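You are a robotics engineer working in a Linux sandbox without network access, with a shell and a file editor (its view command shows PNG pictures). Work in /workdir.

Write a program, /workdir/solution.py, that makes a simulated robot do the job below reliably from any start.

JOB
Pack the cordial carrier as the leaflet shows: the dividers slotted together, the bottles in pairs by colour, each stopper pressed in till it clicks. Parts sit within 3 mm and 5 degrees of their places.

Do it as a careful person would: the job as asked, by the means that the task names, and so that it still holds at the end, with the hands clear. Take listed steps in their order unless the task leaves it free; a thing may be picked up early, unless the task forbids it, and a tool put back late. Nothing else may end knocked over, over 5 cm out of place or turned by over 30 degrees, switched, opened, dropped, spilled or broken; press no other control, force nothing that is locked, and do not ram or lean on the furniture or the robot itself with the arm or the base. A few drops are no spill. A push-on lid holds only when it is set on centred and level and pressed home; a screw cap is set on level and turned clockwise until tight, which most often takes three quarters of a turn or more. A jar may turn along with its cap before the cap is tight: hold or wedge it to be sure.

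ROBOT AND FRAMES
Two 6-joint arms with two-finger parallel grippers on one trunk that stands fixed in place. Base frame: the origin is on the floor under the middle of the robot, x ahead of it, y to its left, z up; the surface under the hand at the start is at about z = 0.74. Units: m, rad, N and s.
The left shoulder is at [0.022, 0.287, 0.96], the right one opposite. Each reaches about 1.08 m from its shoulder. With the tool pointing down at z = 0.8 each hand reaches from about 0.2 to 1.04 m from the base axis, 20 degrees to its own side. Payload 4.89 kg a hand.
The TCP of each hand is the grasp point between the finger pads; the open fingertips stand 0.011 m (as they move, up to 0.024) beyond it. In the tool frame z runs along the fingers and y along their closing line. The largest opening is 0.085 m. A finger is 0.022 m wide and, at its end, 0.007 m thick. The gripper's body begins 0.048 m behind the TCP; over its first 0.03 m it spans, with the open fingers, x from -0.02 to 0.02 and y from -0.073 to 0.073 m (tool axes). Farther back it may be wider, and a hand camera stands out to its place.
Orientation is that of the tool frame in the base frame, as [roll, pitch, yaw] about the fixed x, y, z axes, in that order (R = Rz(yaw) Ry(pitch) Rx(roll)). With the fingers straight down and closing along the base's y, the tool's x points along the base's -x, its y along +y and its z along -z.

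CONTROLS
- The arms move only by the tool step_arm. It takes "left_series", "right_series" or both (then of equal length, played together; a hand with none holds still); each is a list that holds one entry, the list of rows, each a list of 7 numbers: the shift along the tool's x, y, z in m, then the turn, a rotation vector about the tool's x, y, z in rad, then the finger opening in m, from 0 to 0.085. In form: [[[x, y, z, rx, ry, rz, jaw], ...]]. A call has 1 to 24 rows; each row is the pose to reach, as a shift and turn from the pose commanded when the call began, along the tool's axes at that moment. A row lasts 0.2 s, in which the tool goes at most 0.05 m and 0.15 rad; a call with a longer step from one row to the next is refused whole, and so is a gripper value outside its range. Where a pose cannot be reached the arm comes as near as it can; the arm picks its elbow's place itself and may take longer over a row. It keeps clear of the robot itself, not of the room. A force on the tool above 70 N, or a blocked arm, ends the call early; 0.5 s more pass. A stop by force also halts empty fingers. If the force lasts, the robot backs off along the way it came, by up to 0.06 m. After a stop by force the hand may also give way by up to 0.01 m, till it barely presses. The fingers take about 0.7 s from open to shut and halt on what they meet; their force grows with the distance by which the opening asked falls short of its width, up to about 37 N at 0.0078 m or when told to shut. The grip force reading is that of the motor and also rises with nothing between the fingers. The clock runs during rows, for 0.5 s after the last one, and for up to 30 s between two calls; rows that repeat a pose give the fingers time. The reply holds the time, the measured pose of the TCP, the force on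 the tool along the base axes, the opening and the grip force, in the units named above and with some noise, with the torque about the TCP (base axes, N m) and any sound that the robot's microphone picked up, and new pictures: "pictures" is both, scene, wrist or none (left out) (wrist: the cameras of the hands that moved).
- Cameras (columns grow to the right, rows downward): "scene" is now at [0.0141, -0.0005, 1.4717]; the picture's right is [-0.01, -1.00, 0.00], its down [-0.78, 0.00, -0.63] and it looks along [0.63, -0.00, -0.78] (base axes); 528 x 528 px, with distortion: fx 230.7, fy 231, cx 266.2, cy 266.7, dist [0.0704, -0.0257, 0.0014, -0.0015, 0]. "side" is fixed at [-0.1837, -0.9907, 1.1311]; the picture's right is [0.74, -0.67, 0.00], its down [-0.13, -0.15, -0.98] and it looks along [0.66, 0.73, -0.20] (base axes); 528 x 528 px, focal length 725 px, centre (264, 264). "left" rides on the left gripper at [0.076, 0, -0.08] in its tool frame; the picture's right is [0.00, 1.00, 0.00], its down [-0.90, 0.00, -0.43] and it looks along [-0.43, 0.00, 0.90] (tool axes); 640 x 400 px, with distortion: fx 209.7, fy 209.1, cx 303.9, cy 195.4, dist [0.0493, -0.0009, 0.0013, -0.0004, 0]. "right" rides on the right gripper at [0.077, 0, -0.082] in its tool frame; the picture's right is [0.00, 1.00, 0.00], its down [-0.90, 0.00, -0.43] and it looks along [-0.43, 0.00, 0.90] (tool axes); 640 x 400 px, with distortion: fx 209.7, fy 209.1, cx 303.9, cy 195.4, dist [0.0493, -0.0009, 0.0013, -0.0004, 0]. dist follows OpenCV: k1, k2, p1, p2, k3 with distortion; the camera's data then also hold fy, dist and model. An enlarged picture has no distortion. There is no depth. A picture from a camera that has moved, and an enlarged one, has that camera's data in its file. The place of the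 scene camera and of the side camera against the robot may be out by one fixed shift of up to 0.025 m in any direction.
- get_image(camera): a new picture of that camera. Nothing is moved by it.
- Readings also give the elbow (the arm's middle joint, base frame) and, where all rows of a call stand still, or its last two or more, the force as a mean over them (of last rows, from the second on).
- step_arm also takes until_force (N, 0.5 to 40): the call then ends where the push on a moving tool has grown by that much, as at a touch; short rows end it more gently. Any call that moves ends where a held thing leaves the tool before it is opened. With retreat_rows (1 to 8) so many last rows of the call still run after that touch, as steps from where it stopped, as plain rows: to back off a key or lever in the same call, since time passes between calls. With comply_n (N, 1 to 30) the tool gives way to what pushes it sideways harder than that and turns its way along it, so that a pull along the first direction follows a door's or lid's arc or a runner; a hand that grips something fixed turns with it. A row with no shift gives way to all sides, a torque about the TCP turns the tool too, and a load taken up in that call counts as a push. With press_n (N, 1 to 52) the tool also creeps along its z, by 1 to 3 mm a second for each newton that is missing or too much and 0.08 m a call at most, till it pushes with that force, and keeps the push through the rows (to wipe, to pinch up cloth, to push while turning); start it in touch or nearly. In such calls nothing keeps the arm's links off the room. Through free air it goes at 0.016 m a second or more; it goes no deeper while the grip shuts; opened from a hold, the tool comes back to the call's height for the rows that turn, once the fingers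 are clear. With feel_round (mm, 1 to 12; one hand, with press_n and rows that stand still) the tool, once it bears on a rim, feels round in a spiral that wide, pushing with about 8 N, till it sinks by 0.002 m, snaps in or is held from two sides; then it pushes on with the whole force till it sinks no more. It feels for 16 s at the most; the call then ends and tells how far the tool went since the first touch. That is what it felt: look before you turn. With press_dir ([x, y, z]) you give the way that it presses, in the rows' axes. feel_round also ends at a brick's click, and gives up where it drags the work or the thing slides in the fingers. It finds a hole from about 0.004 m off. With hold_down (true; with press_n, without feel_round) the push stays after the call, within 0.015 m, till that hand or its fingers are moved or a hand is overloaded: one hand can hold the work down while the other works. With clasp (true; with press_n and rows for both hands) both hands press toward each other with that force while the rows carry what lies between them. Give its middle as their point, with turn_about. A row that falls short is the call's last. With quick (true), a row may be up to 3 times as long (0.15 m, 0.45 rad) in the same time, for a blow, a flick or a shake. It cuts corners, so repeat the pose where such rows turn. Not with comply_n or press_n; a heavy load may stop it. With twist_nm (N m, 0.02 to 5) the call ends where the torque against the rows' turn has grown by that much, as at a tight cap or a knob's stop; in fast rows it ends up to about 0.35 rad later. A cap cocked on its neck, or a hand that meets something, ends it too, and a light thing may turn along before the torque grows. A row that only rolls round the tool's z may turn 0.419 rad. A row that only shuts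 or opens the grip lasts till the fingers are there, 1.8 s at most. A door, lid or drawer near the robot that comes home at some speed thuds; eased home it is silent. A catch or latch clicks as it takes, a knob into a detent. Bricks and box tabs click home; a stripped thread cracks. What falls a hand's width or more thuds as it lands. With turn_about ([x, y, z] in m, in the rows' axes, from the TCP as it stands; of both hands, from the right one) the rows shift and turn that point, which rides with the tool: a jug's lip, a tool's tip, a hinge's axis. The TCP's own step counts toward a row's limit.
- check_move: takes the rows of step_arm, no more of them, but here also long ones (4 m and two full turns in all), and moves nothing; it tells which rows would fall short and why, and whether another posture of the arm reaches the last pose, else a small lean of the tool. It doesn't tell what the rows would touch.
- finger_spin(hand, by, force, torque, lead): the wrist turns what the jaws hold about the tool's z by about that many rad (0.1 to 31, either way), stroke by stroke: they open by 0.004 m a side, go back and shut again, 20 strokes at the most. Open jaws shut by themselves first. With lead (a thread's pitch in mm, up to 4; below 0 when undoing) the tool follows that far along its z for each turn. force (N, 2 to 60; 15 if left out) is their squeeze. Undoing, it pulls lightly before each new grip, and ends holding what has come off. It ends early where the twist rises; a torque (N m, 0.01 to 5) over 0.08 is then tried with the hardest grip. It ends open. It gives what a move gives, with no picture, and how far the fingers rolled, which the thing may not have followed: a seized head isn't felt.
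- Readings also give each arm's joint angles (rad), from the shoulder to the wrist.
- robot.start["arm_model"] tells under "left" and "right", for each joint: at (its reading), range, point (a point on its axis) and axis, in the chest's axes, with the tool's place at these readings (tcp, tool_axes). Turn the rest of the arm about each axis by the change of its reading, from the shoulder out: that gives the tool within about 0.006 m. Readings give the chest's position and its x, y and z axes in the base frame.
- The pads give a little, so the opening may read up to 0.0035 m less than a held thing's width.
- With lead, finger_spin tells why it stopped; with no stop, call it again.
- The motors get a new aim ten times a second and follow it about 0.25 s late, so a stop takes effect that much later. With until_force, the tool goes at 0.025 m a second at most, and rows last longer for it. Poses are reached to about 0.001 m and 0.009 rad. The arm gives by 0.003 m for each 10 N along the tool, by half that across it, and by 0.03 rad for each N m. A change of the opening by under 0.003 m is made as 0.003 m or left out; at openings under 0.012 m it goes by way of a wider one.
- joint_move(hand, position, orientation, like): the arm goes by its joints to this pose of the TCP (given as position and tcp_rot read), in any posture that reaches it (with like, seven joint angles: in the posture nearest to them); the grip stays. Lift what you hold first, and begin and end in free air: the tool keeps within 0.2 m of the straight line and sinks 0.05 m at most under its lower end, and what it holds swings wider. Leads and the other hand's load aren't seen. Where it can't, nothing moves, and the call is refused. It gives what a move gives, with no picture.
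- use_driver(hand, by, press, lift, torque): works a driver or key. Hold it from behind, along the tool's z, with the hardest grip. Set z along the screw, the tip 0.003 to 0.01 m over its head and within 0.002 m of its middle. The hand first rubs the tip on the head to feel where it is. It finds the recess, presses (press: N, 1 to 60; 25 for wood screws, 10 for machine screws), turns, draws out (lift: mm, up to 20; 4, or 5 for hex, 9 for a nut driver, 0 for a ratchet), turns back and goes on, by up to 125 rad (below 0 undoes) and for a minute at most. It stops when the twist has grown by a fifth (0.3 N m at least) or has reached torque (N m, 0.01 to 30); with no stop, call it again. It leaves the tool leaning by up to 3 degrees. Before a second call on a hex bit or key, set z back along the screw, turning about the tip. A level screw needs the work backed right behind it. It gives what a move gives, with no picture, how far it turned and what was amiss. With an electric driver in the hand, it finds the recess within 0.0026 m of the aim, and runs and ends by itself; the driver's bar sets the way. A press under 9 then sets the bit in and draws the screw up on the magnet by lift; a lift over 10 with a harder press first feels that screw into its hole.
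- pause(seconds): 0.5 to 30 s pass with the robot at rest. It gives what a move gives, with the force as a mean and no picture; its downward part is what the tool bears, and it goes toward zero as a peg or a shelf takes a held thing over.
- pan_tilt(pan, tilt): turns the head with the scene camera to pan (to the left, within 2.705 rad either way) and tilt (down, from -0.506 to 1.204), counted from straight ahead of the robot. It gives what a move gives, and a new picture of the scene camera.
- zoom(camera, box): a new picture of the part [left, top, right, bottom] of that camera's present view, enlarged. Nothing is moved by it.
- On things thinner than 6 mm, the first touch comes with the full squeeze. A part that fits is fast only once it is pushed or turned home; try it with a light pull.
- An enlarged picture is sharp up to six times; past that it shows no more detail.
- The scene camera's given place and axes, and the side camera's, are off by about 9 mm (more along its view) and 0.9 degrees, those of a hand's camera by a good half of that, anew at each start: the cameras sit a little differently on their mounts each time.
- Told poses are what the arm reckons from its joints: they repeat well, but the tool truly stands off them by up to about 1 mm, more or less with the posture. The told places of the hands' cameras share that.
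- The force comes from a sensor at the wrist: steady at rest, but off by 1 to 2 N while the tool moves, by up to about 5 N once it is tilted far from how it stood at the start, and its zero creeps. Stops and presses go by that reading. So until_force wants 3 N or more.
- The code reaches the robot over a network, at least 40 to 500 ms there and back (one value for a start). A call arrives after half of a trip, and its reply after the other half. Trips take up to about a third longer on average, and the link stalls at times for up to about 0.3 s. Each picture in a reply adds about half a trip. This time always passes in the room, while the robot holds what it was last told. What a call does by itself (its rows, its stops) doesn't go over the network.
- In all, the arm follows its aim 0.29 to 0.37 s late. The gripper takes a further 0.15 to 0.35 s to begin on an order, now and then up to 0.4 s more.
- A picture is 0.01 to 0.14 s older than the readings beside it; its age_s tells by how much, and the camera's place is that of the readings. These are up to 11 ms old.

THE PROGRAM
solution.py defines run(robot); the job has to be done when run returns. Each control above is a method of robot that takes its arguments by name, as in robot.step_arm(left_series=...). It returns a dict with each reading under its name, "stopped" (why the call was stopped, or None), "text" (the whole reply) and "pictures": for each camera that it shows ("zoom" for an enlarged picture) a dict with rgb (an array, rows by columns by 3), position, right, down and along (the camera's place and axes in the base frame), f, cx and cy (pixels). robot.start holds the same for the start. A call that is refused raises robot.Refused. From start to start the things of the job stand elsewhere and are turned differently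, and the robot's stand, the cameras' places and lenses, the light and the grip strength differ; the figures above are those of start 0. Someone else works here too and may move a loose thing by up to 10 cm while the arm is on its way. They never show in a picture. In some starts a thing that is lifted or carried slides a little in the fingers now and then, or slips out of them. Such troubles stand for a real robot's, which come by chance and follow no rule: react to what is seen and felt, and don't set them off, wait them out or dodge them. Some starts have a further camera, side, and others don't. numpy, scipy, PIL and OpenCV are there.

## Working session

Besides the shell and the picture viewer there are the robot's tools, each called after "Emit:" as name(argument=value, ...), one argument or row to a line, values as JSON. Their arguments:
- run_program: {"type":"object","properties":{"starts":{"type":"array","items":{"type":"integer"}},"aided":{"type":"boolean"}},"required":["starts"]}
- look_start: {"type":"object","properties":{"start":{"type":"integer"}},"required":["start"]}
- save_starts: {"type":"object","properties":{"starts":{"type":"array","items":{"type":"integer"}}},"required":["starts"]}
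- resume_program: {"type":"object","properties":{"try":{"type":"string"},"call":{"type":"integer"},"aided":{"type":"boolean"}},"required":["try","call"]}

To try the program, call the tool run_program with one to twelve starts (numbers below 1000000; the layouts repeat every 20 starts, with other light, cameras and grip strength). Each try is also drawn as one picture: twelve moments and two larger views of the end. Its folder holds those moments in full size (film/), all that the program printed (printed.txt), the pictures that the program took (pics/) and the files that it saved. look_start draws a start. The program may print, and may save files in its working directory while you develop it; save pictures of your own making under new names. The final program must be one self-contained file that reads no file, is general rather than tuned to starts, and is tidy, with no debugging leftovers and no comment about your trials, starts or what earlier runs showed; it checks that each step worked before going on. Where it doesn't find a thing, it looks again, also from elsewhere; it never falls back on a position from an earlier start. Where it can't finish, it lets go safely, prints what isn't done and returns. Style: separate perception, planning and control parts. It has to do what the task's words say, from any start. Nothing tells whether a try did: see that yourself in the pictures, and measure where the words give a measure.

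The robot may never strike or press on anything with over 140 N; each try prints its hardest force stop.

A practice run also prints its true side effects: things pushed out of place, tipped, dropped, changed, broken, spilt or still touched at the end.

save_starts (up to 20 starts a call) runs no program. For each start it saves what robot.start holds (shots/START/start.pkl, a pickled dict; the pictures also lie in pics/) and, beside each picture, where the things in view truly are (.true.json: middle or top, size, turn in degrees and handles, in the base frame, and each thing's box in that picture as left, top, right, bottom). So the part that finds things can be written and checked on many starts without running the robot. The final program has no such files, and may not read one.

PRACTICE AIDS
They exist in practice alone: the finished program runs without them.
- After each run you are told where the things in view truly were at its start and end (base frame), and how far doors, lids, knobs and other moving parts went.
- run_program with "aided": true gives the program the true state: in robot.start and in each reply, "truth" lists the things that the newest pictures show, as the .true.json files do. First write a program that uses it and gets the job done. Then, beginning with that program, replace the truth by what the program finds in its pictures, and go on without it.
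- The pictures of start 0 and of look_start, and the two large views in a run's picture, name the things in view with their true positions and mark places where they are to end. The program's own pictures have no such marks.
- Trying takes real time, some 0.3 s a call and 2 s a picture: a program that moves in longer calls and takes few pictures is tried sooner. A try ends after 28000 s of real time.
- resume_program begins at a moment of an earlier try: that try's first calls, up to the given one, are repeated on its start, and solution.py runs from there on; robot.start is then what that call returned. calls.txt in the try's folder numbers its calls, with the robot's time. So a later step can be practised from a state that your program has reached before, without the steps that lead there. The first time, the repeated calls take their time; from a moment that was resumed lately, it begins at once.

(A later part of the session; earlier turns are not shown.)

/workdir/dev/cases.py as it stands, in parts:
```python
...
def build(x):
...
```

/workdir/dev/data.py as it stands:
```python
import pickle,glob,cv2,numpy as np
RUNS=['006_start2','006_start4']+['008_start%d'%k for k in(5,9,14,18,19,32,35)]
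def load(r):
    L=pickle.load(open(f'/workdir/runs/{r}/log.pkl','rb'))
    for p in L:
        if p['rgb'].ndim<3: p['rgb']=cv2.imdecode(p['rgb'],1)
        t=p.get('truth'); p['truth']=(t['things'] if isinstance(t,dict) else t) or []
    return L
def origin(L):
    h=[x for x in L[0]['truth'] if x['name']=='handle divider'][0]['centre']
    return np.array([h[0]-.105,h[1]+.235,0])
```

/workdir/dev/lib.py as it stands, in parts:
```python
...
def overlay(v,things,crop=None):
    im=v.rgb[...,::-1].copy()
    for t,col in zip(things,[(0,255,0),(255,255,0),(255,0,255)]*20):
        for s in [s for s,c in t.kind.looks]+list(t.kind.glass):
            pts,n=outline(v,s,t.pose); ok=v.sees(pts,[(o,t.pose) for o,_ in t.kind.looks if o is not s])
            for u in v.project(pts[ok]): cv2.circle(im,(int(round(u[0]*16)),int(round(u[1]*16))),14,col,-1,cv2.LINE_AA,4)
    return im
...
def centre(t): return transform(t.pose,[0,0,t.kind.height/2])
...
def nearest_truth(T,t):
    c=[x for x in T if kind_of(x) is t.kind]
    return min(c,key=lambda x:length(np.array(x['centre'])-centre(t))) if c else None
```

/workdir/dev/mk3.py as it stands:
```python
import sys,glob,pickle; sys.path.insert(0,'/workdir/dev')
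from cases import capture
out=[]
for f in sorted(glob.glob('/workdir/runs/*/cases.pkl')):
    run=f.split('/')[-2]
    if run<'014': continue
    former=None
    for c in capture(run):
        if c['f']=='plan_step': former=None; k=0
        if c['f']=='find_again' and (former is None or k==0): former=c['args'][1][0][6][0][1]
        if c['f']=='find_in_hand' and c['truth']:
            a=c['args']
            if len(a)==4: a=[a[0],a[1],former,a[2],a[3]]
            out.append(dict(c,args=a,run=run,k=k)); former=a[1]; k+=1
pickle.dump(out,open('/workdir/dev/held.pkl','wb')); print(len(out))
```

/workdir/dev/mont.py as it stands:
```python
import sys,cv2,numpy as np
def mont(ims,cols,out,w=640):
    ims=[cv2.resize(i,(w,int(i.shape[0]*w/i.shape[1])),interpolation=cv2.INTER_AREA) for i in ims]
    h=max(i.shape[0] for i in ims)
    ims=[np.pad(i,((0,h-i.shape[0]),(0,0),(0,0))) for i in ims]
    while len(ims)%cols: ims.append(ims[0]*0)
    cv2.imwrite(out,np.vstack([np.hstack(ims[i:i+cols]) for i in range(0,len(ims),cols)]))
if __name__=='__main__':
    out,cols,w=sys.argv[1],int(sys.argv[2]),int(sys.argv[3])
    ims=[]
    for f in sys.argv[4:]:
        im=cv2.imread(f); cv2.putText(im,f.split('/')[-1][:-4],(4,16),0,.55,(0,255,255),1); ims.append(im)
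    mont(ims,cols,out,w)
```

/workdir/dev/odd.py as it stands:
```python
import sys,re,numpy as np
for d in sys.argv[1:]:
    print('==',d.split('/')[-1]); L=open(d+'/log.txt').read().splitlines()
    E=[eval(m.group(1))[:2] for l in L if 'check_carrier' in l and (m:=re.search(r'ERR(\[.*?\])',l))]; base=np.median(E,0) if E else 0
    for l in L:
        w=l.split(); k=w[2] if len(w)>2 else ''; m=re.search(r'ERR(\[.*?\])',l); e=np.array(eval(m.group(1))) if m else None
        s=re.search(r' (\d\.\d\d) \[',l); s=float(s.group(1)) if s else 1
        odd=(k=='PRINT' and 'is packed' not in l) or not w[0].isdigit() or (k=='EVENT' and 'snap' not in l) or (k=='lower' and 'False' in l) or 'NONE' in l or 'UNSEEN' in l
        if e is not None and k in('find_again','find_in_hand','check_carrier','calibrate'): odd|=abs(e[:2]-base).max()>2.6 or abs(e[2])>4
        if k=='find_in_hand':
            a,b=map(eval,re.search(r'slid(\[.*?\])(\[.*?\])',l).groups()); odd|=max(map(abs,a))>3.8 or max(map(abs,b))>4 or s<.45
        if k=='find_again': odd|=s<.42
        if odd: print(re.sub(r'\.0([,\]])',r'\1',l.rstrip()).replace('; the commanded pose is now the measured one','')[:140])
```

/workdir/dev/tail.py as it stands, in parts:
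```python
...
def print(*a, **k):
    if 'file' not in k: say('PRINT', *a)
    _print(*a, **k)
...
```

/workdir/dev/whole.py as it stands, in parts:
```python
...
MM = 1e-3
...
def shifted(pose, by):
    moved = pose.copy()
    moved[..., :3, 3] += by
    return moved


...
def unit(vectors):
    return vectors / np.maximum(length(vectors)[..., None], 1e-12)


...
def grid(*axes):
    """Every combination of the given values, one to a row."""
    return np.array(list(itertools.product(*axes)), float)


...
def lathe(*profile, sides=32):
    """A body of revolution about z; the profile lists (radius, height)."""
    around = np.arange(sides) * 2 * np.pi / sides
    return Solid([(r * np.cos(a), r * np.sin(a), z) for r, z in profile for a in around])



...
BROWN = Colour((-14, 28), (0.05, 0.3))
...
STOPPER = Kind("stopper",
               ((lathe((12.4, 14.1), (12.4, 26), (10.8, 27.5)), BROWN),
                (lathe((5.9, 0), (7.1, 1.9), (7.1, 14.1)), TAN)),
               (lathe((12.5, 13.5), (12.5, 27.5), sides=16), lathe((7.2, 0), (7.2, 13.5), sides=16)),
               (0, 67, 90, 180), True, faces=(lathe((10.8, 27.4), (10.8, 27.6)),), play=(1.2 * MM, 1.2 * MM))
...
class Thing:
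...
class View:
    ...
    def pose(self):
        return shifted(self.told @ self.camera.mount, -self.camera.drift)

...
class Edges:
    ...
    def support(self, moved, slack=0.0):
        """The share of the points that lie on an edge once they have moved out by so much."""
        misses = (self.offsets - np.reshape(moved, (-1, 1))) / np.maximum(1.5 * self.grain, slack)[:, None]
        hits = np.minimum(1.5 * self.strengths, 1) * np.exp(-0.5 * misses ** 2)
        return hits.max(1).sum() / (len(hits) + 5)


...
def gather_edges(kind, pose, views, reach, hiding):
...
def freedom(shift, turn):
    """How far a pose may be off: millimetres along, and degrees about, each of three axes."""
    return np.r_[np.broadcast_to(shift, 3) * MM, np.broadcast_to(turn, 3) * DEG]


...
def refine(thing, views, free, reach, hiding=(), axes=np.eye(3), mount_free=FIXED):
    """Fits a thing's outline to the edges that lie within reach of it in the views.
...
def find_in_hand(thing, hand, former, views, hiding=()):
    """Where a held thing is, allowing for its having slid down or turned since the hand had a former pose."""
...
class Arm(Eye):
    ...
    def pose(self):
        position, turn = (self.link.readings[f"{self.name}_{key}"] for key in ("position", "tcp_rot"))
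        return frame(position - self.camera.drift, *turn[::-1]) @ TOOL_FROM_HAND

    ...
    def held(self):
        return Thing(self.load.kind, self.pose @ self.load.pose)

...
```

Emit:
run_program(
  starts=[44,49,53,54,55,56,57,58,59,62,64,72],
  aided=true,
)

```text
start 44: the program ran to its end; ended at 1410 s after 727 calls; force stops 0; side effects: none; picture: runs/020_start44/film.png
truly, at the start (base frame, m): short divider middle [0.59, -0.25, 0.782], turned 0.0 degrees; short divider middle [0.59, -0.31, 0.782], turned 0.0 degrees; handle divider middle [0.725, -0.33, 0.818], turned -90.0 degrees; elderflower gift bottle middle [0.578, 0.297, 0.81], turned -58.0 degrees; elderflower gift bottle middle [0.56, 0.07, 0.81], turned -90.0 degrees; rosehip gift bottle middle [0.56, 0.155, 0.81], turned -90.0 degrees; rosehip gift bottle middle [0.654, 0.198, 0.81], turned 30.0 degrees; sloe gift bottle middle [0.667, 0.38, 0.763], turned -180.0 degrees; sloe gift bottle middle [0.683, 0.105, 0.81], turned -45.0 degrees; cork stopper middle [0.455, -0.447, 0.754], turned -180.0 degrees; cork stopper middle [0.498, -0.347, 0.765], turned -101.0 degrees; cork stopper middle [0.583, -0.491, 0.765], turned 165.0 degrees; cork stopper middle [0.627, -0.349, 0.765], turned 65.0 degrees; cork stopper middle [0.642, -0.504, 0.754], turned 26.0 degrees; cork stopper middle [0.686, -0.392, 0.765], turned -139.0 degrees; bottle carrier middle [0.62, -0.095, 0.786], turned -90.0 degrees
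truly, at the end (base frame, m): short divider middle [0.621, -0.067, 0.79], turned 0.0 degrees; short divider middle [0.621, -0.122, 0.79], turned 0.0 degrees; handle divider middle [0.621, -0.095, 0.826], turned -90.0 degrees; elderflower gift bottle middle [0.593, -0.039, 0.818], turned -97.0 degrees; elderflower gift bottle middle [0.648, -0.039, 0.818], turned -91.0 degrees; rosehip gift bottle middle [0.649, -0.094, 0.818], turned -104.0 degrees; rosehip gift bottle middle [0.592, -0.095, 0.818], turned 15.0 degrees; sloe gift bottle middle [0.592, -0.151, 0.818], turned 30.0 degrees; sloe gift bottle middle [0.649, -0.151, 0.818], turned -62.0 degrees; cork stopper middle [0.649, -0.094, 0.877], turned -135.0 degrees; cork stopper middle [0.648, -0.039, 0.877], turned -71.0 degrees; cork stopper middle [0.649, -0.151, 0.877], turned -138.0 degrees; cork stopper middle [0.592, -0.151, 0.877], turned 140.0 degrees; cork stopper middle [0.592, -0.095, 0.877], turned 69.0 degrees; cork stopper middle [0.593, -0.039, 0.877], turned -128.0 degrees
right short divider: the short divider slipped out of the fingers
The carrier is packed.

start 49: the program ran to its end; ended at 1285 s after 709 calls; force stops 0; side effects: none; picture: runs/020_start49/film.png
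truly, at the start (base frame, m): short divider middle [0.74, -0.1, 0.782], turned 0.0 degrees; short divider middle [0.74, -0.16, 0.782], turned 0.0 degrees; handle divider middle [0.875, -0.18, 0.818], turned -90.0 degrees; elderflower gift bottle middle [0.694, 0.391, 0.81], turned -130.0 degrees; elderflower gift bottle middle [0.71, 0.22, 0.81], turned -90.0 degrees; rosehip gift bottle middle [0.71, 0.305, 0.81], turned -90.0 degrees; rosehip gift bottle middle [0.86, 0.293, 0.81], turned 73.0 degrees; sloe gift bottle middle [0.79, 0.407, 0.81], turned -93.0 degrees; sloe gift bottle middle [0.834, 0.202, 0.81], turned -62.0 degrees; cork stopper middle [0.63, -0.288, 0.755], turned 77.0 degrees; cork stopper middle [0.629, -0.232, 0.754], turned -139.0 degrees; cork stopper middle [0.74, -0.299, 0.769], turned -90.0 degrees; cork stopper middle [0.74, -0.241, 0.769], turned -90.0 degrees; cork stopper middle [0.844, -0.334, 0.765], turned 121.0 degrees; cork stopper middle [0.798, -0.241, 0.769], turned -90.0 degrees; bottle carrier middle [0.77, 0.055, 0.786], turned -90.0 degrees
truly, at the end (base frame, m): short divider middle [0.771, 0.084, 0.79], turned 0.0 degrees; short divider middle [0.771, 0.028, 0.79], turned 0.0 degrees; handle divider middle [0.77, 0.056, 0.826], turned -90.0 degrees; elderflower gift bottle middle [0.743, 0.111, 0.818], turned -160.0 degrees; elderflower gift bottle middle [0.798, 0.111, 0.818], turned -93.0 degrees; rosehip gift bottle middle [0.743, 0.055, 0.818], turned -107.0 degrees; rosehip gift bottle middle [0.8, 0.056, 0.818], turned 57.0 degrees; sloe gift bottle middle [0.798, -0.002, 0.818], turned -122.0 degrees; sloe gift bottle middle [0.742, -0.002, 0.818], turned -78.0 degrees; cork stopper middle [0.742,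 -0.002, 0.877], turned 128.0 degrees; cork stopper middle [0.8, 0.056, 0.877], turned -139.0 degrees; cork stopper middle [0.743, 0.055, 0.877], turned -63.0 degrees; cork stopper middle [0.798, -0.002, 0.877], turned -77.0 degrees; cork stopper middle [0.798, 0.111, 0.877], turned 151.0 degrees; cork stopper middle [0.743, 0.111, 0.877], turned -61.0 degrees
stopper of the near purple bottle: the stopper is no longer where it was
The carrier is packed.

start 53: the program ran to its end; ended at 1479 s after 853 calls; force stops 0; side effects: none; picture: runs/020_start53/film.png
truly, at the start (base frame, m): short divider middle [0.64, -0.15, 0.782], turned 0.0 degrees; short divider middle [0.64, -0.21, 0.782], turned 0.0 degrees; handle divider middle [0.775, -0.23, 0.818], turned -90.0 degrees; elderflower gift bottle middle [0.585, 0.372, 0.81], turned 67.0 degrees; elderflower gift bottle middle [0.594, 0.168, 0.81], turned 132.0 degrees; rosehip gift bottle middle [0.6, 0.273, 0.81], turned 89.0 degrees; rosehip gift bottle middle [0.692, 0.235, 0.81], turned 18.0 degrees; sloe gift bottle middle [0.748, 0.354, 0.81], turned 119.0 degrees; sloe gift bottle middle [0.688, 0.134, 0.81], turned 11.0 degrees; cork stopper middle [0.522, -0.317, 0.754], turned -4.0 degrees; cork stopper middle [0.52, -0.269, 0.752], turned 87.0 degrees; cork stopper middle [0.64, -0.349, 0.769], turned -90.0 degrees; cork stopper middle [0.64, -0.291, 0.769], turned -90.0 degrees; cork stopper middle [0.709, -0.39, 0.765], turned -150.0 degrees; cork stopper middle [0.698, -0.291, 0.769], turned -90.0 degrees; bottle carrier middle [0.67, 0.005, 0.786], turned -90.0 degrees
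truly, at the end (base frame, m): short divider middle [0.672, 0.035, 0.79], turned 1.0 degrees; short divider middle [0.672, -0.022, 0.79], turned 1.0 degrees; handle divider middle [0.672, 0.007, 0.826], turned -89.0 degrees; elderflower gift bottle middle [0.699, 0.062, 0.818], turned 38.0 degrees; elderflower gift bottle middle [0.643, 0.063, 0.818], turned 119.0 degrees; rosehip gift bottle middle [0.645, 0.006, 0.818], turned 68.0 degrees; rosehip gift bottle middle [0.7, 0.007, 0.818], turned 1.0 degrees; sloe gift bottle middle [0.644, -0.05, 0.818], turned 88.0 degrees; sloe gift bottle middle [0.701, -0.049, 0.818], turned -5.0 degrees; cork stopper middle [0.643, 0.063, 0.877], turned 148.0 degrees; cork stopper middle [0.645, 0.006, 0.877], turned -47.0 degrees; cork stopper middle [0.644, -0.05, 0.877], turned 113.0 degrees; cork stopper middle [0.7, 0.007, 0.877], turned -75.0 degrees; cork stopper middle [0.699, 0.062, 0.877], turned -74.0 degrees; cork stopper middle [0.701, -0.049, 0.877], turned -78.0 degrees
left short divider: the short divider slipped out of the fingers
stopper of the far yellow bottle: the stopper is no longer where it was
stopper of the near yellow bottle: the stopper slipped out of the fingers
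The carrier is packed.

start 54: the program ran to its end; ended at 1085 s after 614 calls; force stops 0; side effects: none; picture: runs/020_start54/film.png
truly, at the start (base frame, m): short divider middle [0.79, -0.15, 0.782], turned 0.0 degrees; short divider middle [0.79, -0.21, 0.782], turned 0.0 degrees; handle divider middle [0.925, -0.23, 0.818], turned -90.0 degrees; elderflower gift bottle middle [0.76, 0.34, 0.81], turned -90.0 degrees; elderflower gift bottle middle [0.76, 0.17, 0.81], turned -90.0 degrees; rosehip gift bottle middle [0.76, 0.255, 0.81], turned -90.0 degrees; rosehip gift bottle middle [0.87, 0.255, 0.81], turned -90.0 degrees; sloe gift bottle middle [0.888, 0.323, 0.81], turned -135.0 degrees; sloe gift bottle middle [0.87, 0.17, 0.81], turned -90.0 degrees; cork stopper middle [0.671, -0.398, 0.754], turned 97.0 degrees; cork stopper middle [0.67, -0.293, 0.754], turned -124.0 degrees; cork stopper middle [0.805, -0.441, 0.752], turned -173.0 degrees; cork stopper middle [0.79, -0.291, 0.769], turned -90.0 degrees; cork stopper middle [0.868, -0.421, 0.751], turned 27.0 degrees; cork stopper middle [0.848, -0.291, 0.769], turned -90.0 degrees; bottle carrier middle [0.82, 0.005, 0.786], turned -90.0 degrees
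truly, at the end (base frame, m): short divider middle [0.82, 0.032, 0.79], turned 0.0 degrees; short divider middle [0.82, -0.024, 0.79], turned 0.0 degrees; handle divider middle [0.82, 0.004, 0.826], turned -90.0 degrees; elderflower gift bottle middle [0.848, 0.06, 0.818], turned -107.0 degrees; elderflower gift bottle middle [0.793, 0.06, 0.818], turned -104.0 degrees; rosehip gift bottle middle [0.794, 0.004, 0.818], turned -105.0 degrees; rosehip gift bottle middle [0.848, 0.004, 0.818], turned -106.0 degrees; sloe gift bottle middle [0.793, -0.053, 0.818], turned -164.0 degrees; sloe gift bottle middle [0.849, -0.052, 0.818], turned -102.0 degrees; cork stopper middle [0.848, 0.06, 0.877], turned 127.0 degrees; cork stopper middle [0.848, 0.004, 0.877], turned -123.0 degrees; cork stopper middle [0.793, -0.053, 0.877], turned 146.0 degrees; cork stopper middle [0.793, 0.06, 0.877], turned -59.0 degrees; cork stopper middle [0.794, 0.004, 0.877], turned 162.0 degrees; cork stopper middle [0.849, -0.052, 0.877], turned -75.0 degrees
The carrier is packed.

start 55: the program ran to its end; ended at 946 s after 571 calls; force stops 0; side effects: none; picture: runs/020_start55/film.png
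truly, at the start (base frame, m): short divider middle [0.74, -0.15, 0.782], turned 0.0 degrees; short divider middle [0.74, -0.21, 0.782], turned 0.0 degrees; handle divider middle [0.875, -0.23, 0.818], turned -90.0 degrees; elderflower gift bottle middle [0.693, 0.371, 0.81], turned -115.0 degrees; elderflower gift bottle middle [0.699, 0.18, 0.81], turned 49.0 degrees; rosehip gift bottle middle [0.71, 0.255, 0.81], turned -90.0 degrees; rosehip gift bottle middle [0.82, 0.255, 0.81], turned -90.0 degrees; sloe gift bottle middle [0.797, 0.329, 0.81], turned 134.0 degrees; sloe gift bottle middle [0.8, 0.185, 0.81], turned -86.0 degrees; cork stopper middle [0.583, -0.359, 0.754], turned -66.0 degrees; cork stopper middle [0.616, -0.269, 0.754], turned -62.0 degrees; cork stopper middle [0.74, -0.349, 0.769], turned -90.0 degrees; cork stopper middle [0.743, -0.244, 0.763], turned 178.0 degrees; cork stopper middle [0.781, -0.415, 0.752], turned 179.0 degrees; cork stopper middle [0.798, -0.291, 0.769], turned -90.0 degrees
truly, at the end (base frame, m): short divider middle [0.771, 0.034, 0.79], turned 1.0 degrees; short divider middle [0.771, -0.022, 0.79], turned 0.0 degrees; handle divider middle [0.771, 0.006, 0.826], turned -90.0 degrees; elderflower gift bottle middle [0.743, 0.062, 0.818], turned -145.0 degrees; elderflower gift bottle middle [0.798, 0.062, 0.818], turned 50.0 degrees; rosehip gift bottle middle [0.743, 0.005, 0.818], turned -105.0 degrees; rosehip gift bottle middle [0.799, 0.006, 0.818], turned -106.0 degrees; sloe gift bottle middle [0.743, -0.051, 0.818], turned 108.0 degrees; sloe gift bottle middle [0.798, -0.05, 0.818], turned -101.0 degrees; cork stopper middle [0.798, 0.062, 0.877], turned -34.0 degrees; cork stopper middle [0.799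, 0.006, 0.877], turned -46.0 degrees; cork stopper middle [0.743, 0.062, 0.877], turned -62.0 degrees; cork stopper middle [0.743, 0.005, 0.877], turned 152.0 degrees; cork stopper middle [0.743, -0.051, 0.877], turned -87.0 degrees; cork stopper middle [0.798, -0.05, 0.877], turned -76.0 degrees
The carrier is packed.

start 56: the program ran to its end; ended at 1078 s after 584 calls; force stops 0; side effects: none; picture: runs/020_start56/film.png
truly, at the start (base frame, m): short divider middle [0.69, -0.15, 0.782], turned 0.0 degrees; short divider middle [0.69, -0.21, 0.782], turned 0.0 degrees; handle divider middle [0.825, -0.23, 0.818], turned -90.0 degrees; elderflower gift bottle middle [0.66, 0.34, 0.81], turned -90.0 degrees; elderflower gift bottle middle [0.66, 0.17, 0.81], turned -90.0 degrees; rosehip gift bottle middle [0.645, 0.254, 0.81], turned -45.0 degrees; rosehip gift bottle middle [0.742, 0.241, 0.81], turned 81.0 degrees; sloe gift bottle middle [0.805, 0.323, 0.81], turned 19.0 degrees; sloe gift bottle middle [0.746, 0.17, 0.81], turned 96.0 degrees; cork stopper middle [0.56, -0.35, 0.754], turned 165.0 degrees; cork stopper middle [0.565, -0.29, 0.754], turned -166.0 degrees; cork stopper middle [0.69, -0.349, 0.769], turned -90.0 degrees; cork stopper middle [0.69, -0.291, 0.769], turned -90.0 degrees; cork stopper middle [0.792, -0.352, 0.765], turned -40.0 degrees; cork stopper middle [0.748, -0.291, 0.769], turned -90.0 degrees; bottle carrier middle [0.72, 0.005, 0.786], turned -90.0 degrees
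truly, at the end (base frame, m): short divider middle [0.72, 0.033, 0.79], turned 0.0 degrees; short divider middle [0.72, -0.024, 0.79], turned 0.0 degrees; handle divider middle [0.72, 0.005, 0.826], turned -90.0 degrees; elderflower gift bottle middle [0.748, 0.063, 0.818], turned -109.0 degrees; elderflower gift bottle middle [0.691, 0.061, 0.818], turned -103.0 degrees; rosehip gift bottle middle [0.749, 0.007, 0.818], turned -61.0 degrees; rosehip gift bottle middle [0.692, 0.005, 0.818], turned 67.0 degrees; sloe gift bottle middle [0.75, -0.051, 0.818], turned -8.0 degrees; sloe gift bottle middle [0.693, -0.052, 0.818], turned 86.0 degrees; cork stopper middle [0.749, 0.007, 0.877], turned -166.0 degrees; cork stopper middle [0.75, -0.051, 0.877], turned -150.0 degrees; cork stopper middle [0.692, 0.005, 0.877], turned -57.0 degrees; cork stopper middle [0.693, -0.052, 0.877], turned -76.0 degrees; cork stopper middle [0.748, 0.063, 0.877], turned -11.0 degrees; cork stopper middle [0.691, 0.061, 0.877], turned -62.0 degrees
The carrier is packed.

start 57: the program ran to its end; ended at 1043 s after 566 calls; force stops 0; side effects: none; picture: runs/020_start57/film.png
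truly, at the start (base frame, m): short divider middle [0.69, -0.15, 0.782], turned 0.0 degrees; short divider middle [0.69, -0.21, 0.782], turned 0.0 degrees; handle divider middle [0.825, -0.23, 0.818], turned -90.0 degrees; elderflower gift bottle middle [0.66, 0.34, 0.81], turned -90.0 degrees; elderflower gift bottle middle [0.66, 0.17, 0.81], turned -90.0 degrees; rosehip gift bottle middle [0.66, 0.255, 0.81], turned -90.0 degrees; rosehip gift bottle middle [0.753, 0.275, 0.81], turned 73.0 degrees; sloe gift bottle middle [0.803, 0.387, 0.81], turned -162.0 degrees; sloe gift bottle middle [0.748, 0.144, 0.81], turned -70.0 degrees; cork stopper middle [0.646, -0.386, 0.765], turned -142.0 degrees; cork stopper middle [0.557, -0.329, 0.754], turned -60.0 degrees; cork stopper middle [0.69, -0.349, 0.769], turned -90.0 degrees; cork stopper middle [0.69, -0.291, 0.769], turned -90.0 degrees; cork stopper middle [0.752, -0.379, 0.765], turned 129.0 degrees; cork stopper middle [0.751, -0.26, 0.765], turned 110.0 degrees; bottle carrier middle [0.72, 0.005, 0.786], turned -90.0 degrees
truly, at the end (base frame, m): short divider middle [0.72, 0.032, 0.79], turned 0.0 degrees; short divider middle [0.72, -0.024, 0.79], turned 0.0 degrees; handle divider middle [0.72, 0.004, 0.826], turned -90.0 degrees; elderflower gift bottle middle [0.748, 0.062, 0.818], turned -108.0 degrees; elderflower gift bottle middle [0.692, 0.061, 0.818], turned -105.0 degrees; rosehip gift bottle middle [0.748, 0.005, 0.818], turned -105.0 degrees; rosehip gift bottle middle [0.692, 0.004, 0.818], turned 57.0 degrees; sloe gift bottle middle [0.692, -0.052, 0.818], turned 168.0 degrees; sloe gift bottle middle [0.748, -0.051, 0.818], turned -85.0 degrees; cork stopper middle [0.748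, 0.005, 0.877], turned -79.0 degrees; cork stopper middle [0.748, 0.062, 0.877], turned -31.0 degrees; cork stopper middle [0.692, 0.004, 0.877], turned -59.0 degrees; cork stopper middle [0.692, -0.052, 0.877], turned -74.0 degrees; cork stopper middle [0.748, -0.051, 0.877], turned -157.0 degrees; cork stopper middle [0.692, 0.061, 0.877], turned 169.0 degrees
The carrier is packed.

start 58: the program ran to its end; ended at 2188 s after 1192 calls; force stops 0; side effects: none; picture: runs/020_start58/film.png
truly, at the start (base frame, m): short divider middle [0.59, -0.05, 0.782], turned 0.0 degrees; short divider middle [0.59, -0.11, 0.782], turned 0.0 degrees; handle divider middle [0.725, -0.13, 0.818], turned -90.0 degrees; elderflower gift bottle middle [0.541, 0.571, 0.763], turned 0.0 degrees; elderflower gift bottle middle [0.539, 0.268, 0.81], turned 127.0 degrees; rosehip gift bottle middle [0.56, 0.355, 0.81], turned -90.0 degrees; rosehip gift bottle middle [0.7, 0.342, 0.81], turned 9.0 degrees; sloe gift bottle middle [0.64, 0.436, 0.81], turned -120.0 degrees; sloe gift bottle middle [0.698, 0.272, 0.81], turned -118.0 degrees; cork stopper middle [0.472, -0.305, 0.754], turned -108.0 degrees; cork stopper middle [0.475, -0.168, 0.751], turned 74.0 degrees; cork stopper middle [0.59, -0.249, 0.769], turned -90.0 degrees; cork stopper middle [0.59, -0.191, 0.769], turned -90.0 degrees; cork stopper middle [0.658, -0.304, 0.754], turned -68.0 degrees; cork stopper middle [0.657, -0.144, 0.763], turned -7.0 degrees; bottle carrier middle [0.62, 0.105, 0.786], turned -90.0 degrees
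truly, at the end (base frame, m): short divider middle [0.621, 0.132, 0.79], turned 0.0 degrees; short divider middle [0.621, 0.076, 0.79], turned 1.0 degrees; handle divider middle [0.621, 0.105, 0.826], turned -90.0 degrees; elderflower gift bottle middle [0.591, 0.16, 0.818], turned -103.0 degrees; elderflower gift bottle middle [0.649, 0.16, 0.818], turned 127.0 degrees; rosehip gift bottle middle [0.593, 0.105, 0.818], turned -121.0 degrees; rosehip gift bottle middle [0.649, 0.105, 0.818], turned -9.0 degrees; sloe gift bottle middle [0.591, 0.048, 0.818], turned -149.0 degrees; sloe gift bottle middle [0.648, 0.049, 0.818], turned -132.0 degrees; cork stopper middle [0.649, 0.16, 0.877], turned -92.0 degrees; cork stopper middle [0.607, 0.078, 0.838], turned -9.0 degrees; cork stopper middle [0.648, 0.049, 0.877], turned -63.0 degrees; cork stopper middle [0.591, 0.16, 0.877], turned -61.0 degrees; cork stopper middle [0.649, 0.105, 0.877], turned -35.0 degrees; cork stopper middle [0.593, 0.105, 0.877], turned -139.0 degrees
stopper of the near purple bottle: it is not in its bottle
stopper of the near purple bottle: no stopper that could be taken is in sight
stopper of the near purple bottle: no stopper that could be taken is in sight
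stopper of the near purple bottle: no stopper that could be taken is in sight
stopper of the near purple bottle: no stopper that could be taken is in sight
stopper of the near purple bottle: no stopper that could be taken is in sight
stopper of the near purple bottle: no stopper that could be taken is in sight
stopper of the near purple bottle: no stopper that could be taken is in sight
stopper of the near purple bottle: no stopper that could be taken is in sight
Not done: stopper of the near purple bottle

start 59: the program ran to its end; ended at 1262 s after 625 calls; force stops 0; side effects: none; picture: runs/020_start59/film.png
truly, at the start (base frame, m): short divider middle [0.79, -0.15, 0.782], turned 0.0 degrees; short divider middle [0.79, -0.21, 0.782], turned 0.0 degrees; handle divider middle [0.925, -0.23, 0.818], turned -90.0 degrees; elderflower gift bottle middle [0.775, 0.473, 0.763], turned -179.0 degrees; elderflower gift bottle middle [0.744, 0.192, 0.81], turned -4.0 degrees; rosehip gift bottle middle [0.76, 0.255, 0.81], turned -90.0 degrees; rosehip gift bottle middle [0.87, 0.255, 0.81], turned -90.0 degrees; sloe gift bottle middle [0.87, 0.34, 0.81], turned -90.0 degrees; sloe gift bottle middle [0.87, 0.17, 0.81], turned -90.0 degrees; cork stopper middle [0.699, -0.324, 0.765], turned 158.0 degrees; cork stopper middle [0.669, -0.249, 0.754], turned -30.0 degrees; cork stopper middle [0.799, -0.39, 0.765], turned 95.0 degrees; cork stopper middle [0.79, -0.291, 0.769], turned -90.0 degrees; cork stopper middle [0.848, -0.349, 0.769], turned -90.0 degrees; cork stopper middle [0.848, -0.291, 0.769], turned -90.0 degrees
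truly, at the end (base frame, m): short divider middle [0.82, 0.032, 0.79], turned 0.0 degrees; short divider middle [0.82, -0.024, 0.79], turned 0.0 degrees; handle divider middle [0.82, 0.003, 0.826], turned -90.0 degrees; elderflower gift bottle middle [0.794, 0.06, 0.818], turned 143.0 degrees; elderflower gift bottle middle [0.847, 0.061, 0.818], turned -7.0 degrees; rosehip gift bottle middle [0.792, 0.003, 0.818], turned -104.0 degrees; rosehip gift bottle middle [0.849, 0.005, 0.818], turned -106.0 degrees; sloe gift bottle middle [0.792, -0.054, 0.818], turned -112.0 degrees; sloe gift bottle middle [0.849, -0.053, 0.818], turned -105.0 degrees; cork stopper middle [0.849, -0.053, 0.877], turned 156.0 degrees; cork stopper middle [0.847, 0.061, 0.877], turned 0.0 degrees; cork stopper middle [0.849, 0.005, 0.877], turned 169.0 degrees; cork stopper middle [0.794, 0.06, 0.877], turned -60.0 degrees; cork stopper middle [0.792, -0.054, 0.877], turned -74.0 degrees; cork stopper middle [0.792, 0.003, 0.877], turned -74.0 degrees
The carrier is packed.

start 62: the program ran to its end; ended at 1410 s after 784 calls; force stops 0; side effects: none; picture: runs/020_start62/film.png
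truly, at the start (base frame, m): short divider middle [0.69, -0.2, 0.782], turned 0.0 degrees; short divider middle [0.69, -0.26, 0.782], turned 0.0 degrees; handle divider middle [0.825, -0.28, 0.818], turned -90.0 degrees; elderflower gift bottle middle [0.671, 0.318, 0.81], turned -69.0 degrees; elderflower gift bottle middle [0.645, 0.134, 0.81], turned -99.0 degrees; rosehip gift bottle middle [0.66, 0.205, 0.81], turned -90.0 degrees; rosehip gift bottle middle [0.735, 0.215, 0.81], turned -47.0 degrees; sloe gift bottle middle [0.77, 0.29, 0.81], turned -90.0 degrees; sloe gift bottle middle [0.77, 0.12, 0.81], turned -90.0 degrees; cork stopper middle [0.563, -0.427, 0.754], turned -65.0 degrees; cork stopper middle [0.641, -0.305, 0.765], turned 149.0 degrees; cork stopper middle [0.696, -0.493, 0.754], turned 124.0 degrees; cork stopper middle [0.69, -0.341, 0.769], turned -90.0 degrees; cork stopper middle [0.797, -0.396, 0.763], turned 88.0 degrees; cork stopper middle [0.748, -0.341, 0.769], turned -90.0 degrees; bottle carrier middle [0.72, -0.045, 0.786], turned -90.0 degrees
truly, at the end (base frame, m): short divider middle [0.719, -0.018, 0.79], turned 0.0 degrees; short divider middle [0.719, -0.074, 0.79], turned 0.0 degrees; handle divider middle [0.719, -0.045, 0.826], turned -90.0 degrees; elderflower gift bottle middle [0.691, 0.011, 0.818], turned -100.0 degrees; elderflower gift bottle middle [0.747, 0.011, 0.818], turned -100.0 degrees; rosehip gift bottle middle [0.746, -0.044, 0.818], turned -106.0 degrees; rosehip gift bottle middle [0.69, -0.046, 0.818], turned -63.0 degrees; sloe gift bottle middle [0.747, -0.101, 0.818], turned -121.0 degrees; sloe gift bottle middle [0.69, -0.102, 0.818], turned -110.0 degrees; cork stopper middle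 [0.69, -0.102, 0.877], turned -136.0 degrees; cork stopper middle [0.747, 0.011, 0.877], turned -107.0 degrees; cork stopper middle [0.69, -0.046, 0.877], turned -138.0 degrees; cork stopper middle [0.747, -0.101, 0.877], turned -76.0 degrees; cork stopper middle [0.691, 0.011, 0.877], turned -160.0 degrees; cork stopper middle [0.746, -0.044, 0.877], turned -76.0 degrees
The carrier is packed.

start 64: the program ran to its end; ended at 1030 s after 621 calls; force stops 0; side effects: none; picture: runs/020_start64/film.png
truly, at the start (base frame, m): short divider middle [0.59, -0.25, 0.782], turned 0.0 degrees; short divider middle [0.59, -0.31, 0.782], turned 0.0 degrees; handle divider middle [0.725, -0.33, 0.818], turned -90.0 degrees; elderflower gift bottle middle [0.578, 0.297, 0.81], turned -58.0 degrees; elderflower gift bottle middle [0.56, 0.07, 0.81], turned -90.0 degrees; rosehip gift bottle middle [0.56, 0.155, 0.81], turned -90.0 degrees; rosehip gift bottle middle [0.654, 0.198, 0.81], turned 30.0 degrees; sloe gift bottle middle [0.667, 0.38, 0.763], turned -180.0 degrees; sloe gift bottle middle [0.683, 0.105, 0.81], turned -45.0 degrees; cork stopper middle [0.455, -0.447, 0.754], turned -180.0 degrees; cork stopper middle [0.498, -0.347, 0.765], turned -101.0 degrees; cork stopper middle [0.583, -0.491, 0.765], turned 165.0 degrees; cork stopper middle [0.627, -0.349, 0.765], turned 65.0 degrees; cork stopper middle [0.642, -0.504, 0.754], turned 26.0 degrees; cork stopper middle [0.686, -0.392, 0.765], turned -139.0 degrees; bottle carrier middle [0.62, -0.095, 0.786], turned -90.0 degrees
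truly, at the end (base frame, m): short divider middle [0.62, -0.068, 0.79], turned 0.0 degrees; short divider middle [0.62, -0.124, 0.79], turned 0.0 degrees; handle divider middle [0.62, -0.097, 0.826], turned -90.0 degrees; elderflower gift bottle middle [0.647, -0.039, 0.818], turned -82.0 degrees; elderflower gift bottle middle [0.593, -0.04, 0.818], turned -99.0 degrees; rosehip gift bottle middle [0.648, -0.095, 0.818], turned -105.0 degrees; rosehip gift bottle middle [0.591, -0.096, 0.818], turned 17.0 degrees; sloe gift bottle middle [0.59, -0.152, 0.818], turned 33.0 degrees; sloe gift bottle middle [0.648, -0.151, 0.818], turned -58.0 degrees; cork stopper middle [0.648, -0.095, 0.877], turned -135.0 degrees; cork stopper middle [0.647, -0.039, 0.877], turned -71.0 degrees; cork stopper middle [0.593, -0.04, 0.877], turned -136.0 degrees; cork stopper middle [0.591, -0.096, 0.877], turned 126.0 degrees; cork stopper middle [0.59, -0.152, 0.877], turned 56.0 degrees; cork stopper middle [0.648, -0.151, 0.877], turned -153.0 degrees
The carrier is packed.

start 72: the program ran to its end; ended at 1172 s after 671 calls; force stops 0; side effects: none; picture: runs/020_start72/film.png
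truly, at the start (base frame, m): short divider middle [0.74, -0.2, 0.782], turned 0.0 degrees; short divider middle [0.74, -0.26, 0.782], turned 0.0 degrees; handle divider middle [0.875, -0.28, 0.818], turned -90.0 degrees; elderflower gift bottle middle [0.685, 0.321, 0.81], turned 58.0 degrees; elderflower gift bottle middle [0.69, 0.124, 0.81], turned 8.0 degrees; rosehip gift bottle middle [0.697, 0.22, 0.81], turned -60.0 degrees; rosehip gift bottle middle [0.788, 0.213, 0.81], turned 166.0 degrees; sloe gift bottle middle [0.821, 0.427, 0.763], turned 1.0 degrees; sloe gift bottle middle [0.8, 0.098, 0.81], turned 139.0 degrees; cork stopper middle [0.709, -0.443, 0.765], turned 28.0 degrees; cork stopper middle [0.619, -0.383, 0.754], turned -143.0 degrees; cork stopper middle [0.74, -0.399, 0.769], turned -90.0 degrees; cork stopper middle [0.74, -0.341, 0.769], turned -90.0 degrees; cork stopper middle [0.827, -0.454, 0.754], turned 111.0 degrees; cork stopper middle [0.829, -0.338, 0.765], turned 3.0 degrees; bottle carrier middle [0.77, -0.045, 0.786], turned -90.0 degrees
truly, at the end (base frame, m): short divider middle [0.772, -0.017, 0.79], turned 0.0 degrees; short divider middle [0.772, -0.073, 0.79], turned 0.0 degrees; handle divider middle [0.772, -0.045, 0.826], turned -90.0 degrees; elderflower gift bottle middle [0.744, 0.01, 0.818], turned 29.0 degrees; elderflower gift bottle middle [0.799, 0.012, 0.818], turned 8.0 degrees; rosehip gift bottle middle [0.743, -0.045, 0.818], turned -71.0 degrees; rosehip gift bottle middle [0.799, -0.044, 0.818], turned 152.0 degrees; sloe gift bottle middle [0.743, -0.102, 0.818], turned -138.0 degrees; sloe gift bottle middle [0.8, -0.101, 0.818], turned 125.0 degrees; cork stopper middle [0.799, -0.044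, 0.877], turned 103.0 degrees; cork stopper middle [0.799, 0.012, 0.877], turned -128.0 degrees; cork stopper middle [0.743, -0.102, 0.877], turned -59.0 degrees; cork stopper middle [0.743, -0.045, 0.877], turned -74.0 degrees; cork stopper middle [0.744, 0.01, 0.877], turned 143.0 degrees; cork stopper middle [0.8, -0.101, 0.877], turned 17.0 degrees
stopper of the far yellow bottle: the stopper slipped out of the fingers
The carrier is packed.
```

```bash
cd /workdir; python dev/odd.py runs/020_* | grep -v "no stopper\|NONE" | cut -c1-135; grep -B14 -A1 "not in its bottle" runs/020_start58/log.txt | cut -c1-160
```

```text
== 020_start44
146 262 EVENT [] stopped in row 4 (right hand): the held thing left the tool
148 266 PRINT right short divider: the short divider slipped out of the fingers
232 416 lower False [0.7,-0.1,60.3]
300 552 find_in_hand yellow 0.69 [586.3,-38.3,1000.4] t0 ERR[1.3,0.7,4.4] T1 slid[-0.6,0,1.4][0,-0.2,0.4]
== 020_start49
629 1126 find_again stoppe 0.00 [728.5,264.5,763.4] t90 ERR[38.5,91.5,1.4] T67 moved[4.5,-0.1,-0] fill 0.00
629 1126 PRINT stopper of the near purple bottle: the stopper is no longer where it was
== 020_start53
127 190 EVENT [] stopped in row 4 (right hand): the held thing left the tool
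129 194 PRINT left short divider: the short divider slipped out of the fingers
429 706 find_again stoppe 0.12 [519.9,-319.3,754.3] t0 ERR[-0.1,-50.3,2.3] T90 moved[-2.9,-3.2,0] fill 0.00
429 706 PRINT stopper of the far yellow bottle: the stopper is no longer where it was
598 1000 EVENT [] stopped in row 8 (right hand): the held thing left the tool
600 1003 PRINT stopper of the near yellow bottle: the stopper slipped out of the fingers
726 1234 find_in_hand stoppe 0.82 [625.5,213.4,793.5] t84 ERR[0.5,0.4,0.5] T84 slid[0.2,-0.7,1.7][-0.2,5.7,-0]
== 020_start54
== 020_start55
179 268 find_in_hand handle 0.66 [773,7.4,966.5] t0 ERR[1,1.4,0.5] T0 slid[-0.2,-1.2,4.8][-0,0.1,0.2]
551 901 find_in_hand stoppe 0.80 [746.8,-50.8,942.2] t10 ERR[1.8,0.2,0.2] T9 slid[2.1,-0.4,-0.5][0.1,-9.5,-0.1] (6s)
== 020_start56
== 020_start57
== 020_start58
608 1021 find_in_hand stoppe 0.49 [594.5,49.5,921.3] t2 ERR[2.5,3.5,-14.7] T1 slid[7.7,0.7,-12.4][-0.2,-1.7,-0.1] (4s)
612 1029 find_in_hand stoppe 0.50 [591.8,44.5,918.7] t0 ERR[2.8,3.5,-15.3] T2 slid[0.5,0,-0.6][-0.1,0.1,-0]
621 1043 find_again stoppe 0.44 [588.8,40.2,878.5] t0 ERR[-18.2,-37.8,40.5] T130 moved[-2.2,-5.5,0.1] fill -0.05
631 1059 PRINT stopper of the near purple bottle: it is not in its bottle
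1193 2188 PRINT Not done: stopper of the near purple bottle
== 020_start59
== 020_start62
== 020_start64
357 571 find_in_hand purple 0.68 [652.5,244.6,839.7] t0 ERR[2.5,-0.4,0.7] T0 slid[0.6,-0,0.1][-0.1,0.5,0]
== 020_start72
434 753 EVENT [] stopped in row 7 (right hand): the held thing left the tool
436 756 PRINT stopper of the far yellow bottle: the stopper slipped out of the fingers
573 960 check_mouth near_red_ off[-2.1,-0.3] true[-1.0,0.0] held 
577 970 lower True [0.9,0.9,0.6] 
581 975 find_again stoppe 0.76 [590.7,103.3,878.4] t0 ERR[-1.3,-0.7,0.4] T0 moved[0.0,0.5,0.6] fill 0.77 
590 991 EVENT ['heard: snap'] stopped in row 14 (right hand): the force on the tool changed by as much as was asked; the commanded pose now lies on the row's li
590 991 feel True 32 F[-0.2, 0.5, 3.7] 
591 993 plan_step stopper of the near purple bottle right [-1.0,-18.0,0.0]>[-120.0,50.0,0.0] cost 10.7 
596 1001 find_again stoppe 0.77 [475.6,-168.4,751.5] t67 ERR[0.6,-0.4,0.5] T67 moved[-0.2,0.7,1.1] fill 0.91 
607 1021 check_carrier carrie 0.83 [620.9,101.4,787.0] t0 ERR[-0.1,-2.6,1.0] T0[0.4] 
608 1021 find_in_hand stoppe 0.49 [594.5,49.5,921.3] t2 ERR[2.5,3.5,-14.7] T1 slid[7.7,0.7,-12.4][-0.2,-1.7,-0.1] (4s)
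612 1029 find_in_hand stoppe 0.50 [591.8,44.5,918.7] t0 ERR[2.8,3.5,-15.3] T2 slid[0.5,0.0,-0.6][-0.1,0.1,-0.0] 
613 1029 find_again purple 0.63 [591.1,45.7,819.1] t0 ERR[0.1,-2.3,1.1] T0 moved[-0.5,1.0,0.0] fill 0.10 
613 1029 check_mouth near_purp off[-2.2,0.5] true[-2.0,0.0] held 
617 1038 lower True [-0.7,0.2,-2.2] 
621 1043 find_again stoppe 0.44 [588.8,40.2,878.5] t0 ERR[-18.2,-37.8,40.5] T130 moved[-2.2,-5.5,0.1] fill -0.05 
631 1059 PRINT stopper of the near purple bottle: it is not in its bottle
638 1071 search stopper  
```

```bash
cd /workdir && sed -i "s/if run<'014'/if run<'014' or run[:3] in('016','018','019')/" dev/mk3.py && timeout 500 python dev/mk3.py && cat > dev/h3.py <<'E'
from lib import *
from cases import build
import pickle
C=pickle.load(open('/workdir/dev/held.pkl','rb')); ims=[]
for c in C:
    if c['run']=='020_start58' and c['n'] in(608,612):
        t,H,F,V,hid=build(c['args']); r=find_in_hand(t,H,F,V,hid)
        ims+=[V[0].rgb[...,::-1].copy(),overlay(V[0],[r,t])]; print(r.score,refine(t,V,freedom((0.7, 0.7, 1.5), (0.5, 1.5, 0.7)),2*MM,hid,H[:3,:3]).score,(centre(t)-nearest_truth(c['truth'],t)['centre'])*1000)
mont(ims,2,'/workdir/pics/a.png',640)
E
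cd dev; OMP_NUM_THREADS=1 python h3.py
```

```text
1398
0.4946956938332868 0.4060954067492256 [-0.15  0.12 -0.87]
0.4951160794604745 0.49299915037199576 [  2.75   3.39 -14.57]
```

View /workdir/pics/a.png

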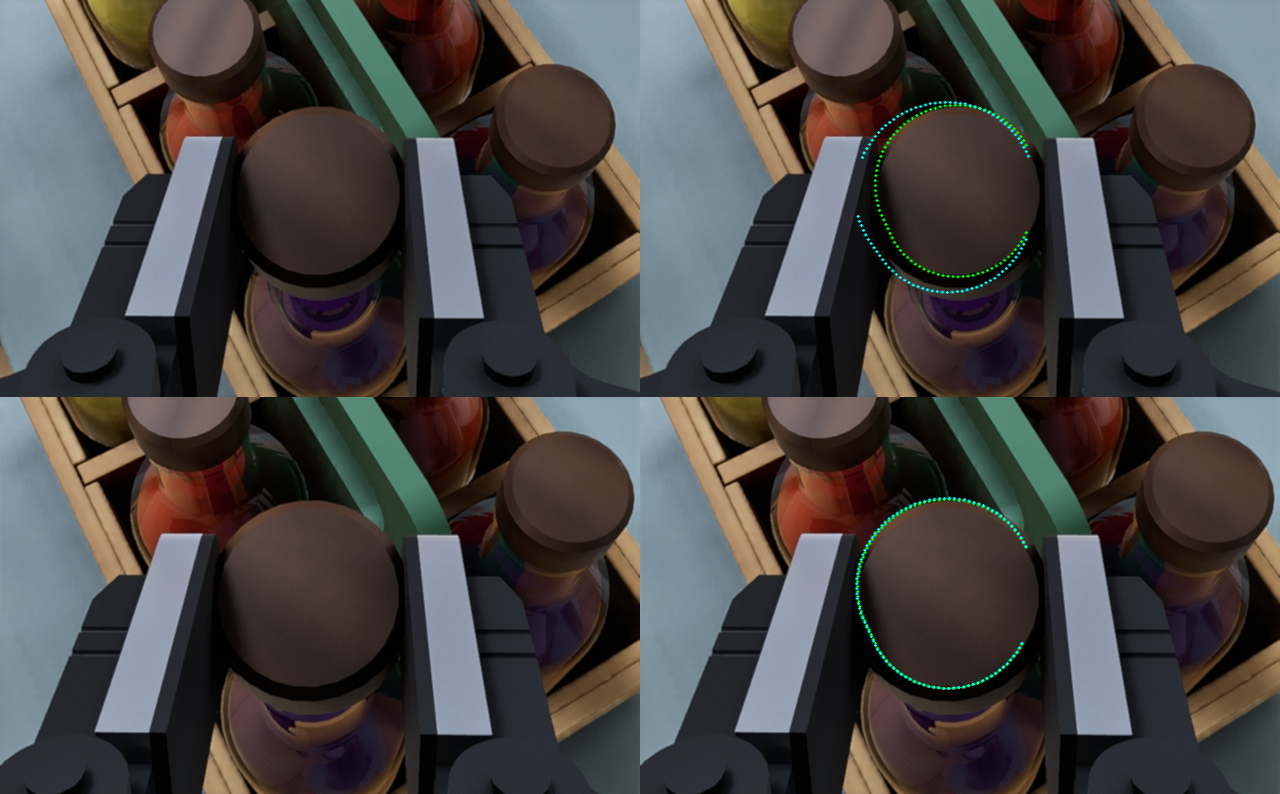

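```bash
cd /workdir && cat > dev/h4.py <<'E'
from lib import *
from cases import build
import pickle
C=pickle.load(open('/workdir/dev/held.pkl','rb')); n=0
for c in C:
    if c['args'][0][1]!='stopper' or c['k']: continue
    t,H,F,V,hid=build(c['args']); ray=unit(t.middle-V[0].eye); a=np.degrees(np.arccos(-ray@t.pose[:3,2])); n+=1
    if a>30: continue
    u=unit(np.cross(ray,H[:3,1])); v=np.cross(ray,u); row=[]
    for d in range(-4,18,2):
        best=0
        for x,y in grid(np.arange(-3,4)*.5,np.arange(-2,3)*.5):
            e=gather_edges(STOPPER,shifted(t.pose,(d*ray+x*u+y*v)*MM),V,1.2*MM,hid); best=max(best,e.support(0.0,.35*MM) if e else 0)
        row.append(best)
    x=nearest_truth(c['truth'],t)
    print(c['run'],c['n'],'ang %.0f'%a,'true d %.1f'%((x['centre']-centre(t))@ray*1000),np.round(row,2),flush=True)
print(n)
E
cd dev; OMP_NUM_THREADS=1 timeout 550 python h4.py
```

```text
014_start2 684 ang 4 true d -1.7 [0.76 0.66 0.51 0.53 0.51 0.47 0.42 0.5  0.5  0.42 0.35]
014_start5 457 ang 15 true d 0.1 [0.57 0.69 0.67 0.57 0.58 0.56 0.58 0.58 0.55 0.56 0.57]
014_start5 651 ang 6 true d -0.8 [0.64 0.63 0.59 0.55 0.55 0.5  0.45 0.41 0.37 0.36 0.34]
015_start22 685 ang 13 true d -1.0 [0.61 0.56 0.49 0.48 0.42 0.42 0.41 0.37 0.34 0.35 0.34]
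015_start23 480 ang 29 true d 1.0 [0.52 0.59 0.62 0.57 0.52 0.44 0.41 0.38 0.39 0.37 0.34]
015_start25 582 ang 4 true d -0.4 [0.58 0.66 0.58 0.48 0.54 0.53 0.45 0.42 0.42 0.39 0.36]
015_start38 610 ang 16 true d -1.1 [0.57 0.58 0.54 0.45 0.41 0.43 0.41 0.43 0.42 0.45 0.47]
017_start42 673 ang 14 true d 1.0 [0.5  0.52 0.54 0.52 0.5  0.47 0.46 0.46 0.47 0.44 0.4 ]
020_start58 608 ang 14 true d -0.9 [0.49 0.46 0.45 0.42 0.41 0.41 0.43 0.44 0.44 0.44 0.48]
020_start62 649 ang 5 true d -1.7 [0.68 0.57 0.53 0.5  0.47 0.44 0.41 0.4  0.38 0.36 0.37]
312
```

```bash
cd /workdir && cat > dev/h5.py <<'E'
from lib import *
import whole as W
from cases import build
import pickle
C=[c for c in pickle.load(open('/workdir/dev/held.pkl','rb')) if c['args'][0][1]=='stopper' and not c['k']]
S=[]
for c in C:
    t,H,F,V,hid=build(c['args']); ray=unit(t.middle-V[0].eye); a=np.degrees(np.arccos(-ray@t.pose[:3,2]))
    if a<30 or len(S)<40 and c['n']%3==0: S.append((a,t,H,V,hid))
for ro,rf,zt,zc in [(12.4,10.8,27.5,26),(12.4,11.2,27.5,26),(12.4,11.5,27.5,26.4),(12.7,11.2,27.5,26),(12.7,11.5,27.5,26.3),(12.5,11.0,27.5,26),(12.5,11.0,28,26.5),(12.5,11.3,28,26.8)]:
    K=replace(STOPPER,looks=((lathe((ro,14.1),(ro,zc),(rf,zt)),BROWN),STOPPER.looks[1]),faces=(lathe((rf,zt-.1),(rf,zt+.1)),))
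    R=[]
    for a,t,H,V,hid in S:
        r=Thing(K,t.pose)
        for _ in range(2): r=refine(r,V,freedom((0.7,0.7,1.5),(0.5,1.5,0.7)),2*MM,hid,H[:3,:3])
        R.append((a<30,r.score,(r.pose-t.pose)[:3,3]@unit(t.middle-V[0].eye)*1000))
    R=np.array(R); e=R[:,0]>0
    print(ro,rf,zt,zc,'end-on %.3f d %.1f | side %.3f d %.1f'%(R[e,1].mean(),R[e,2].mean(),R[~e,1].mean(),R[~e,2].mean()),flush=True)
E
cd dev; OMP_NUM_THREADS=1 timeout 550 python h5.py
```

```text
12.4 10.8 27.5 26 end-on 0.657 d -1.3 | side 0.766 d -0.2
12.4 11.2 27.5 26 end-on 0.670 d -0.4 | side 0.748 d 0.4
12.4 11.5 27.5 26.4 end-on 0.623 d 0.4 | side 0.686 d 1.0
12.7 11.2 27.5 26 end-on 0.770 d 0.9 | side 0.798 d 1.3
12.7 11.5 27.5 26.3 end-on 0.682 d 1.8 | side 0.763 d 1.9
12.5 11.0 27.5 26 end-on 0.765 d -0.9 | side 0.790 d 0.4
12.5 11.0 28 26.5 end-on 0.720 d -0.3 | side 0.776 d 1.8
12.5 11.3 28 26.8 end-on 0.694 d 0.7 | side 0.776 d 2.5
```

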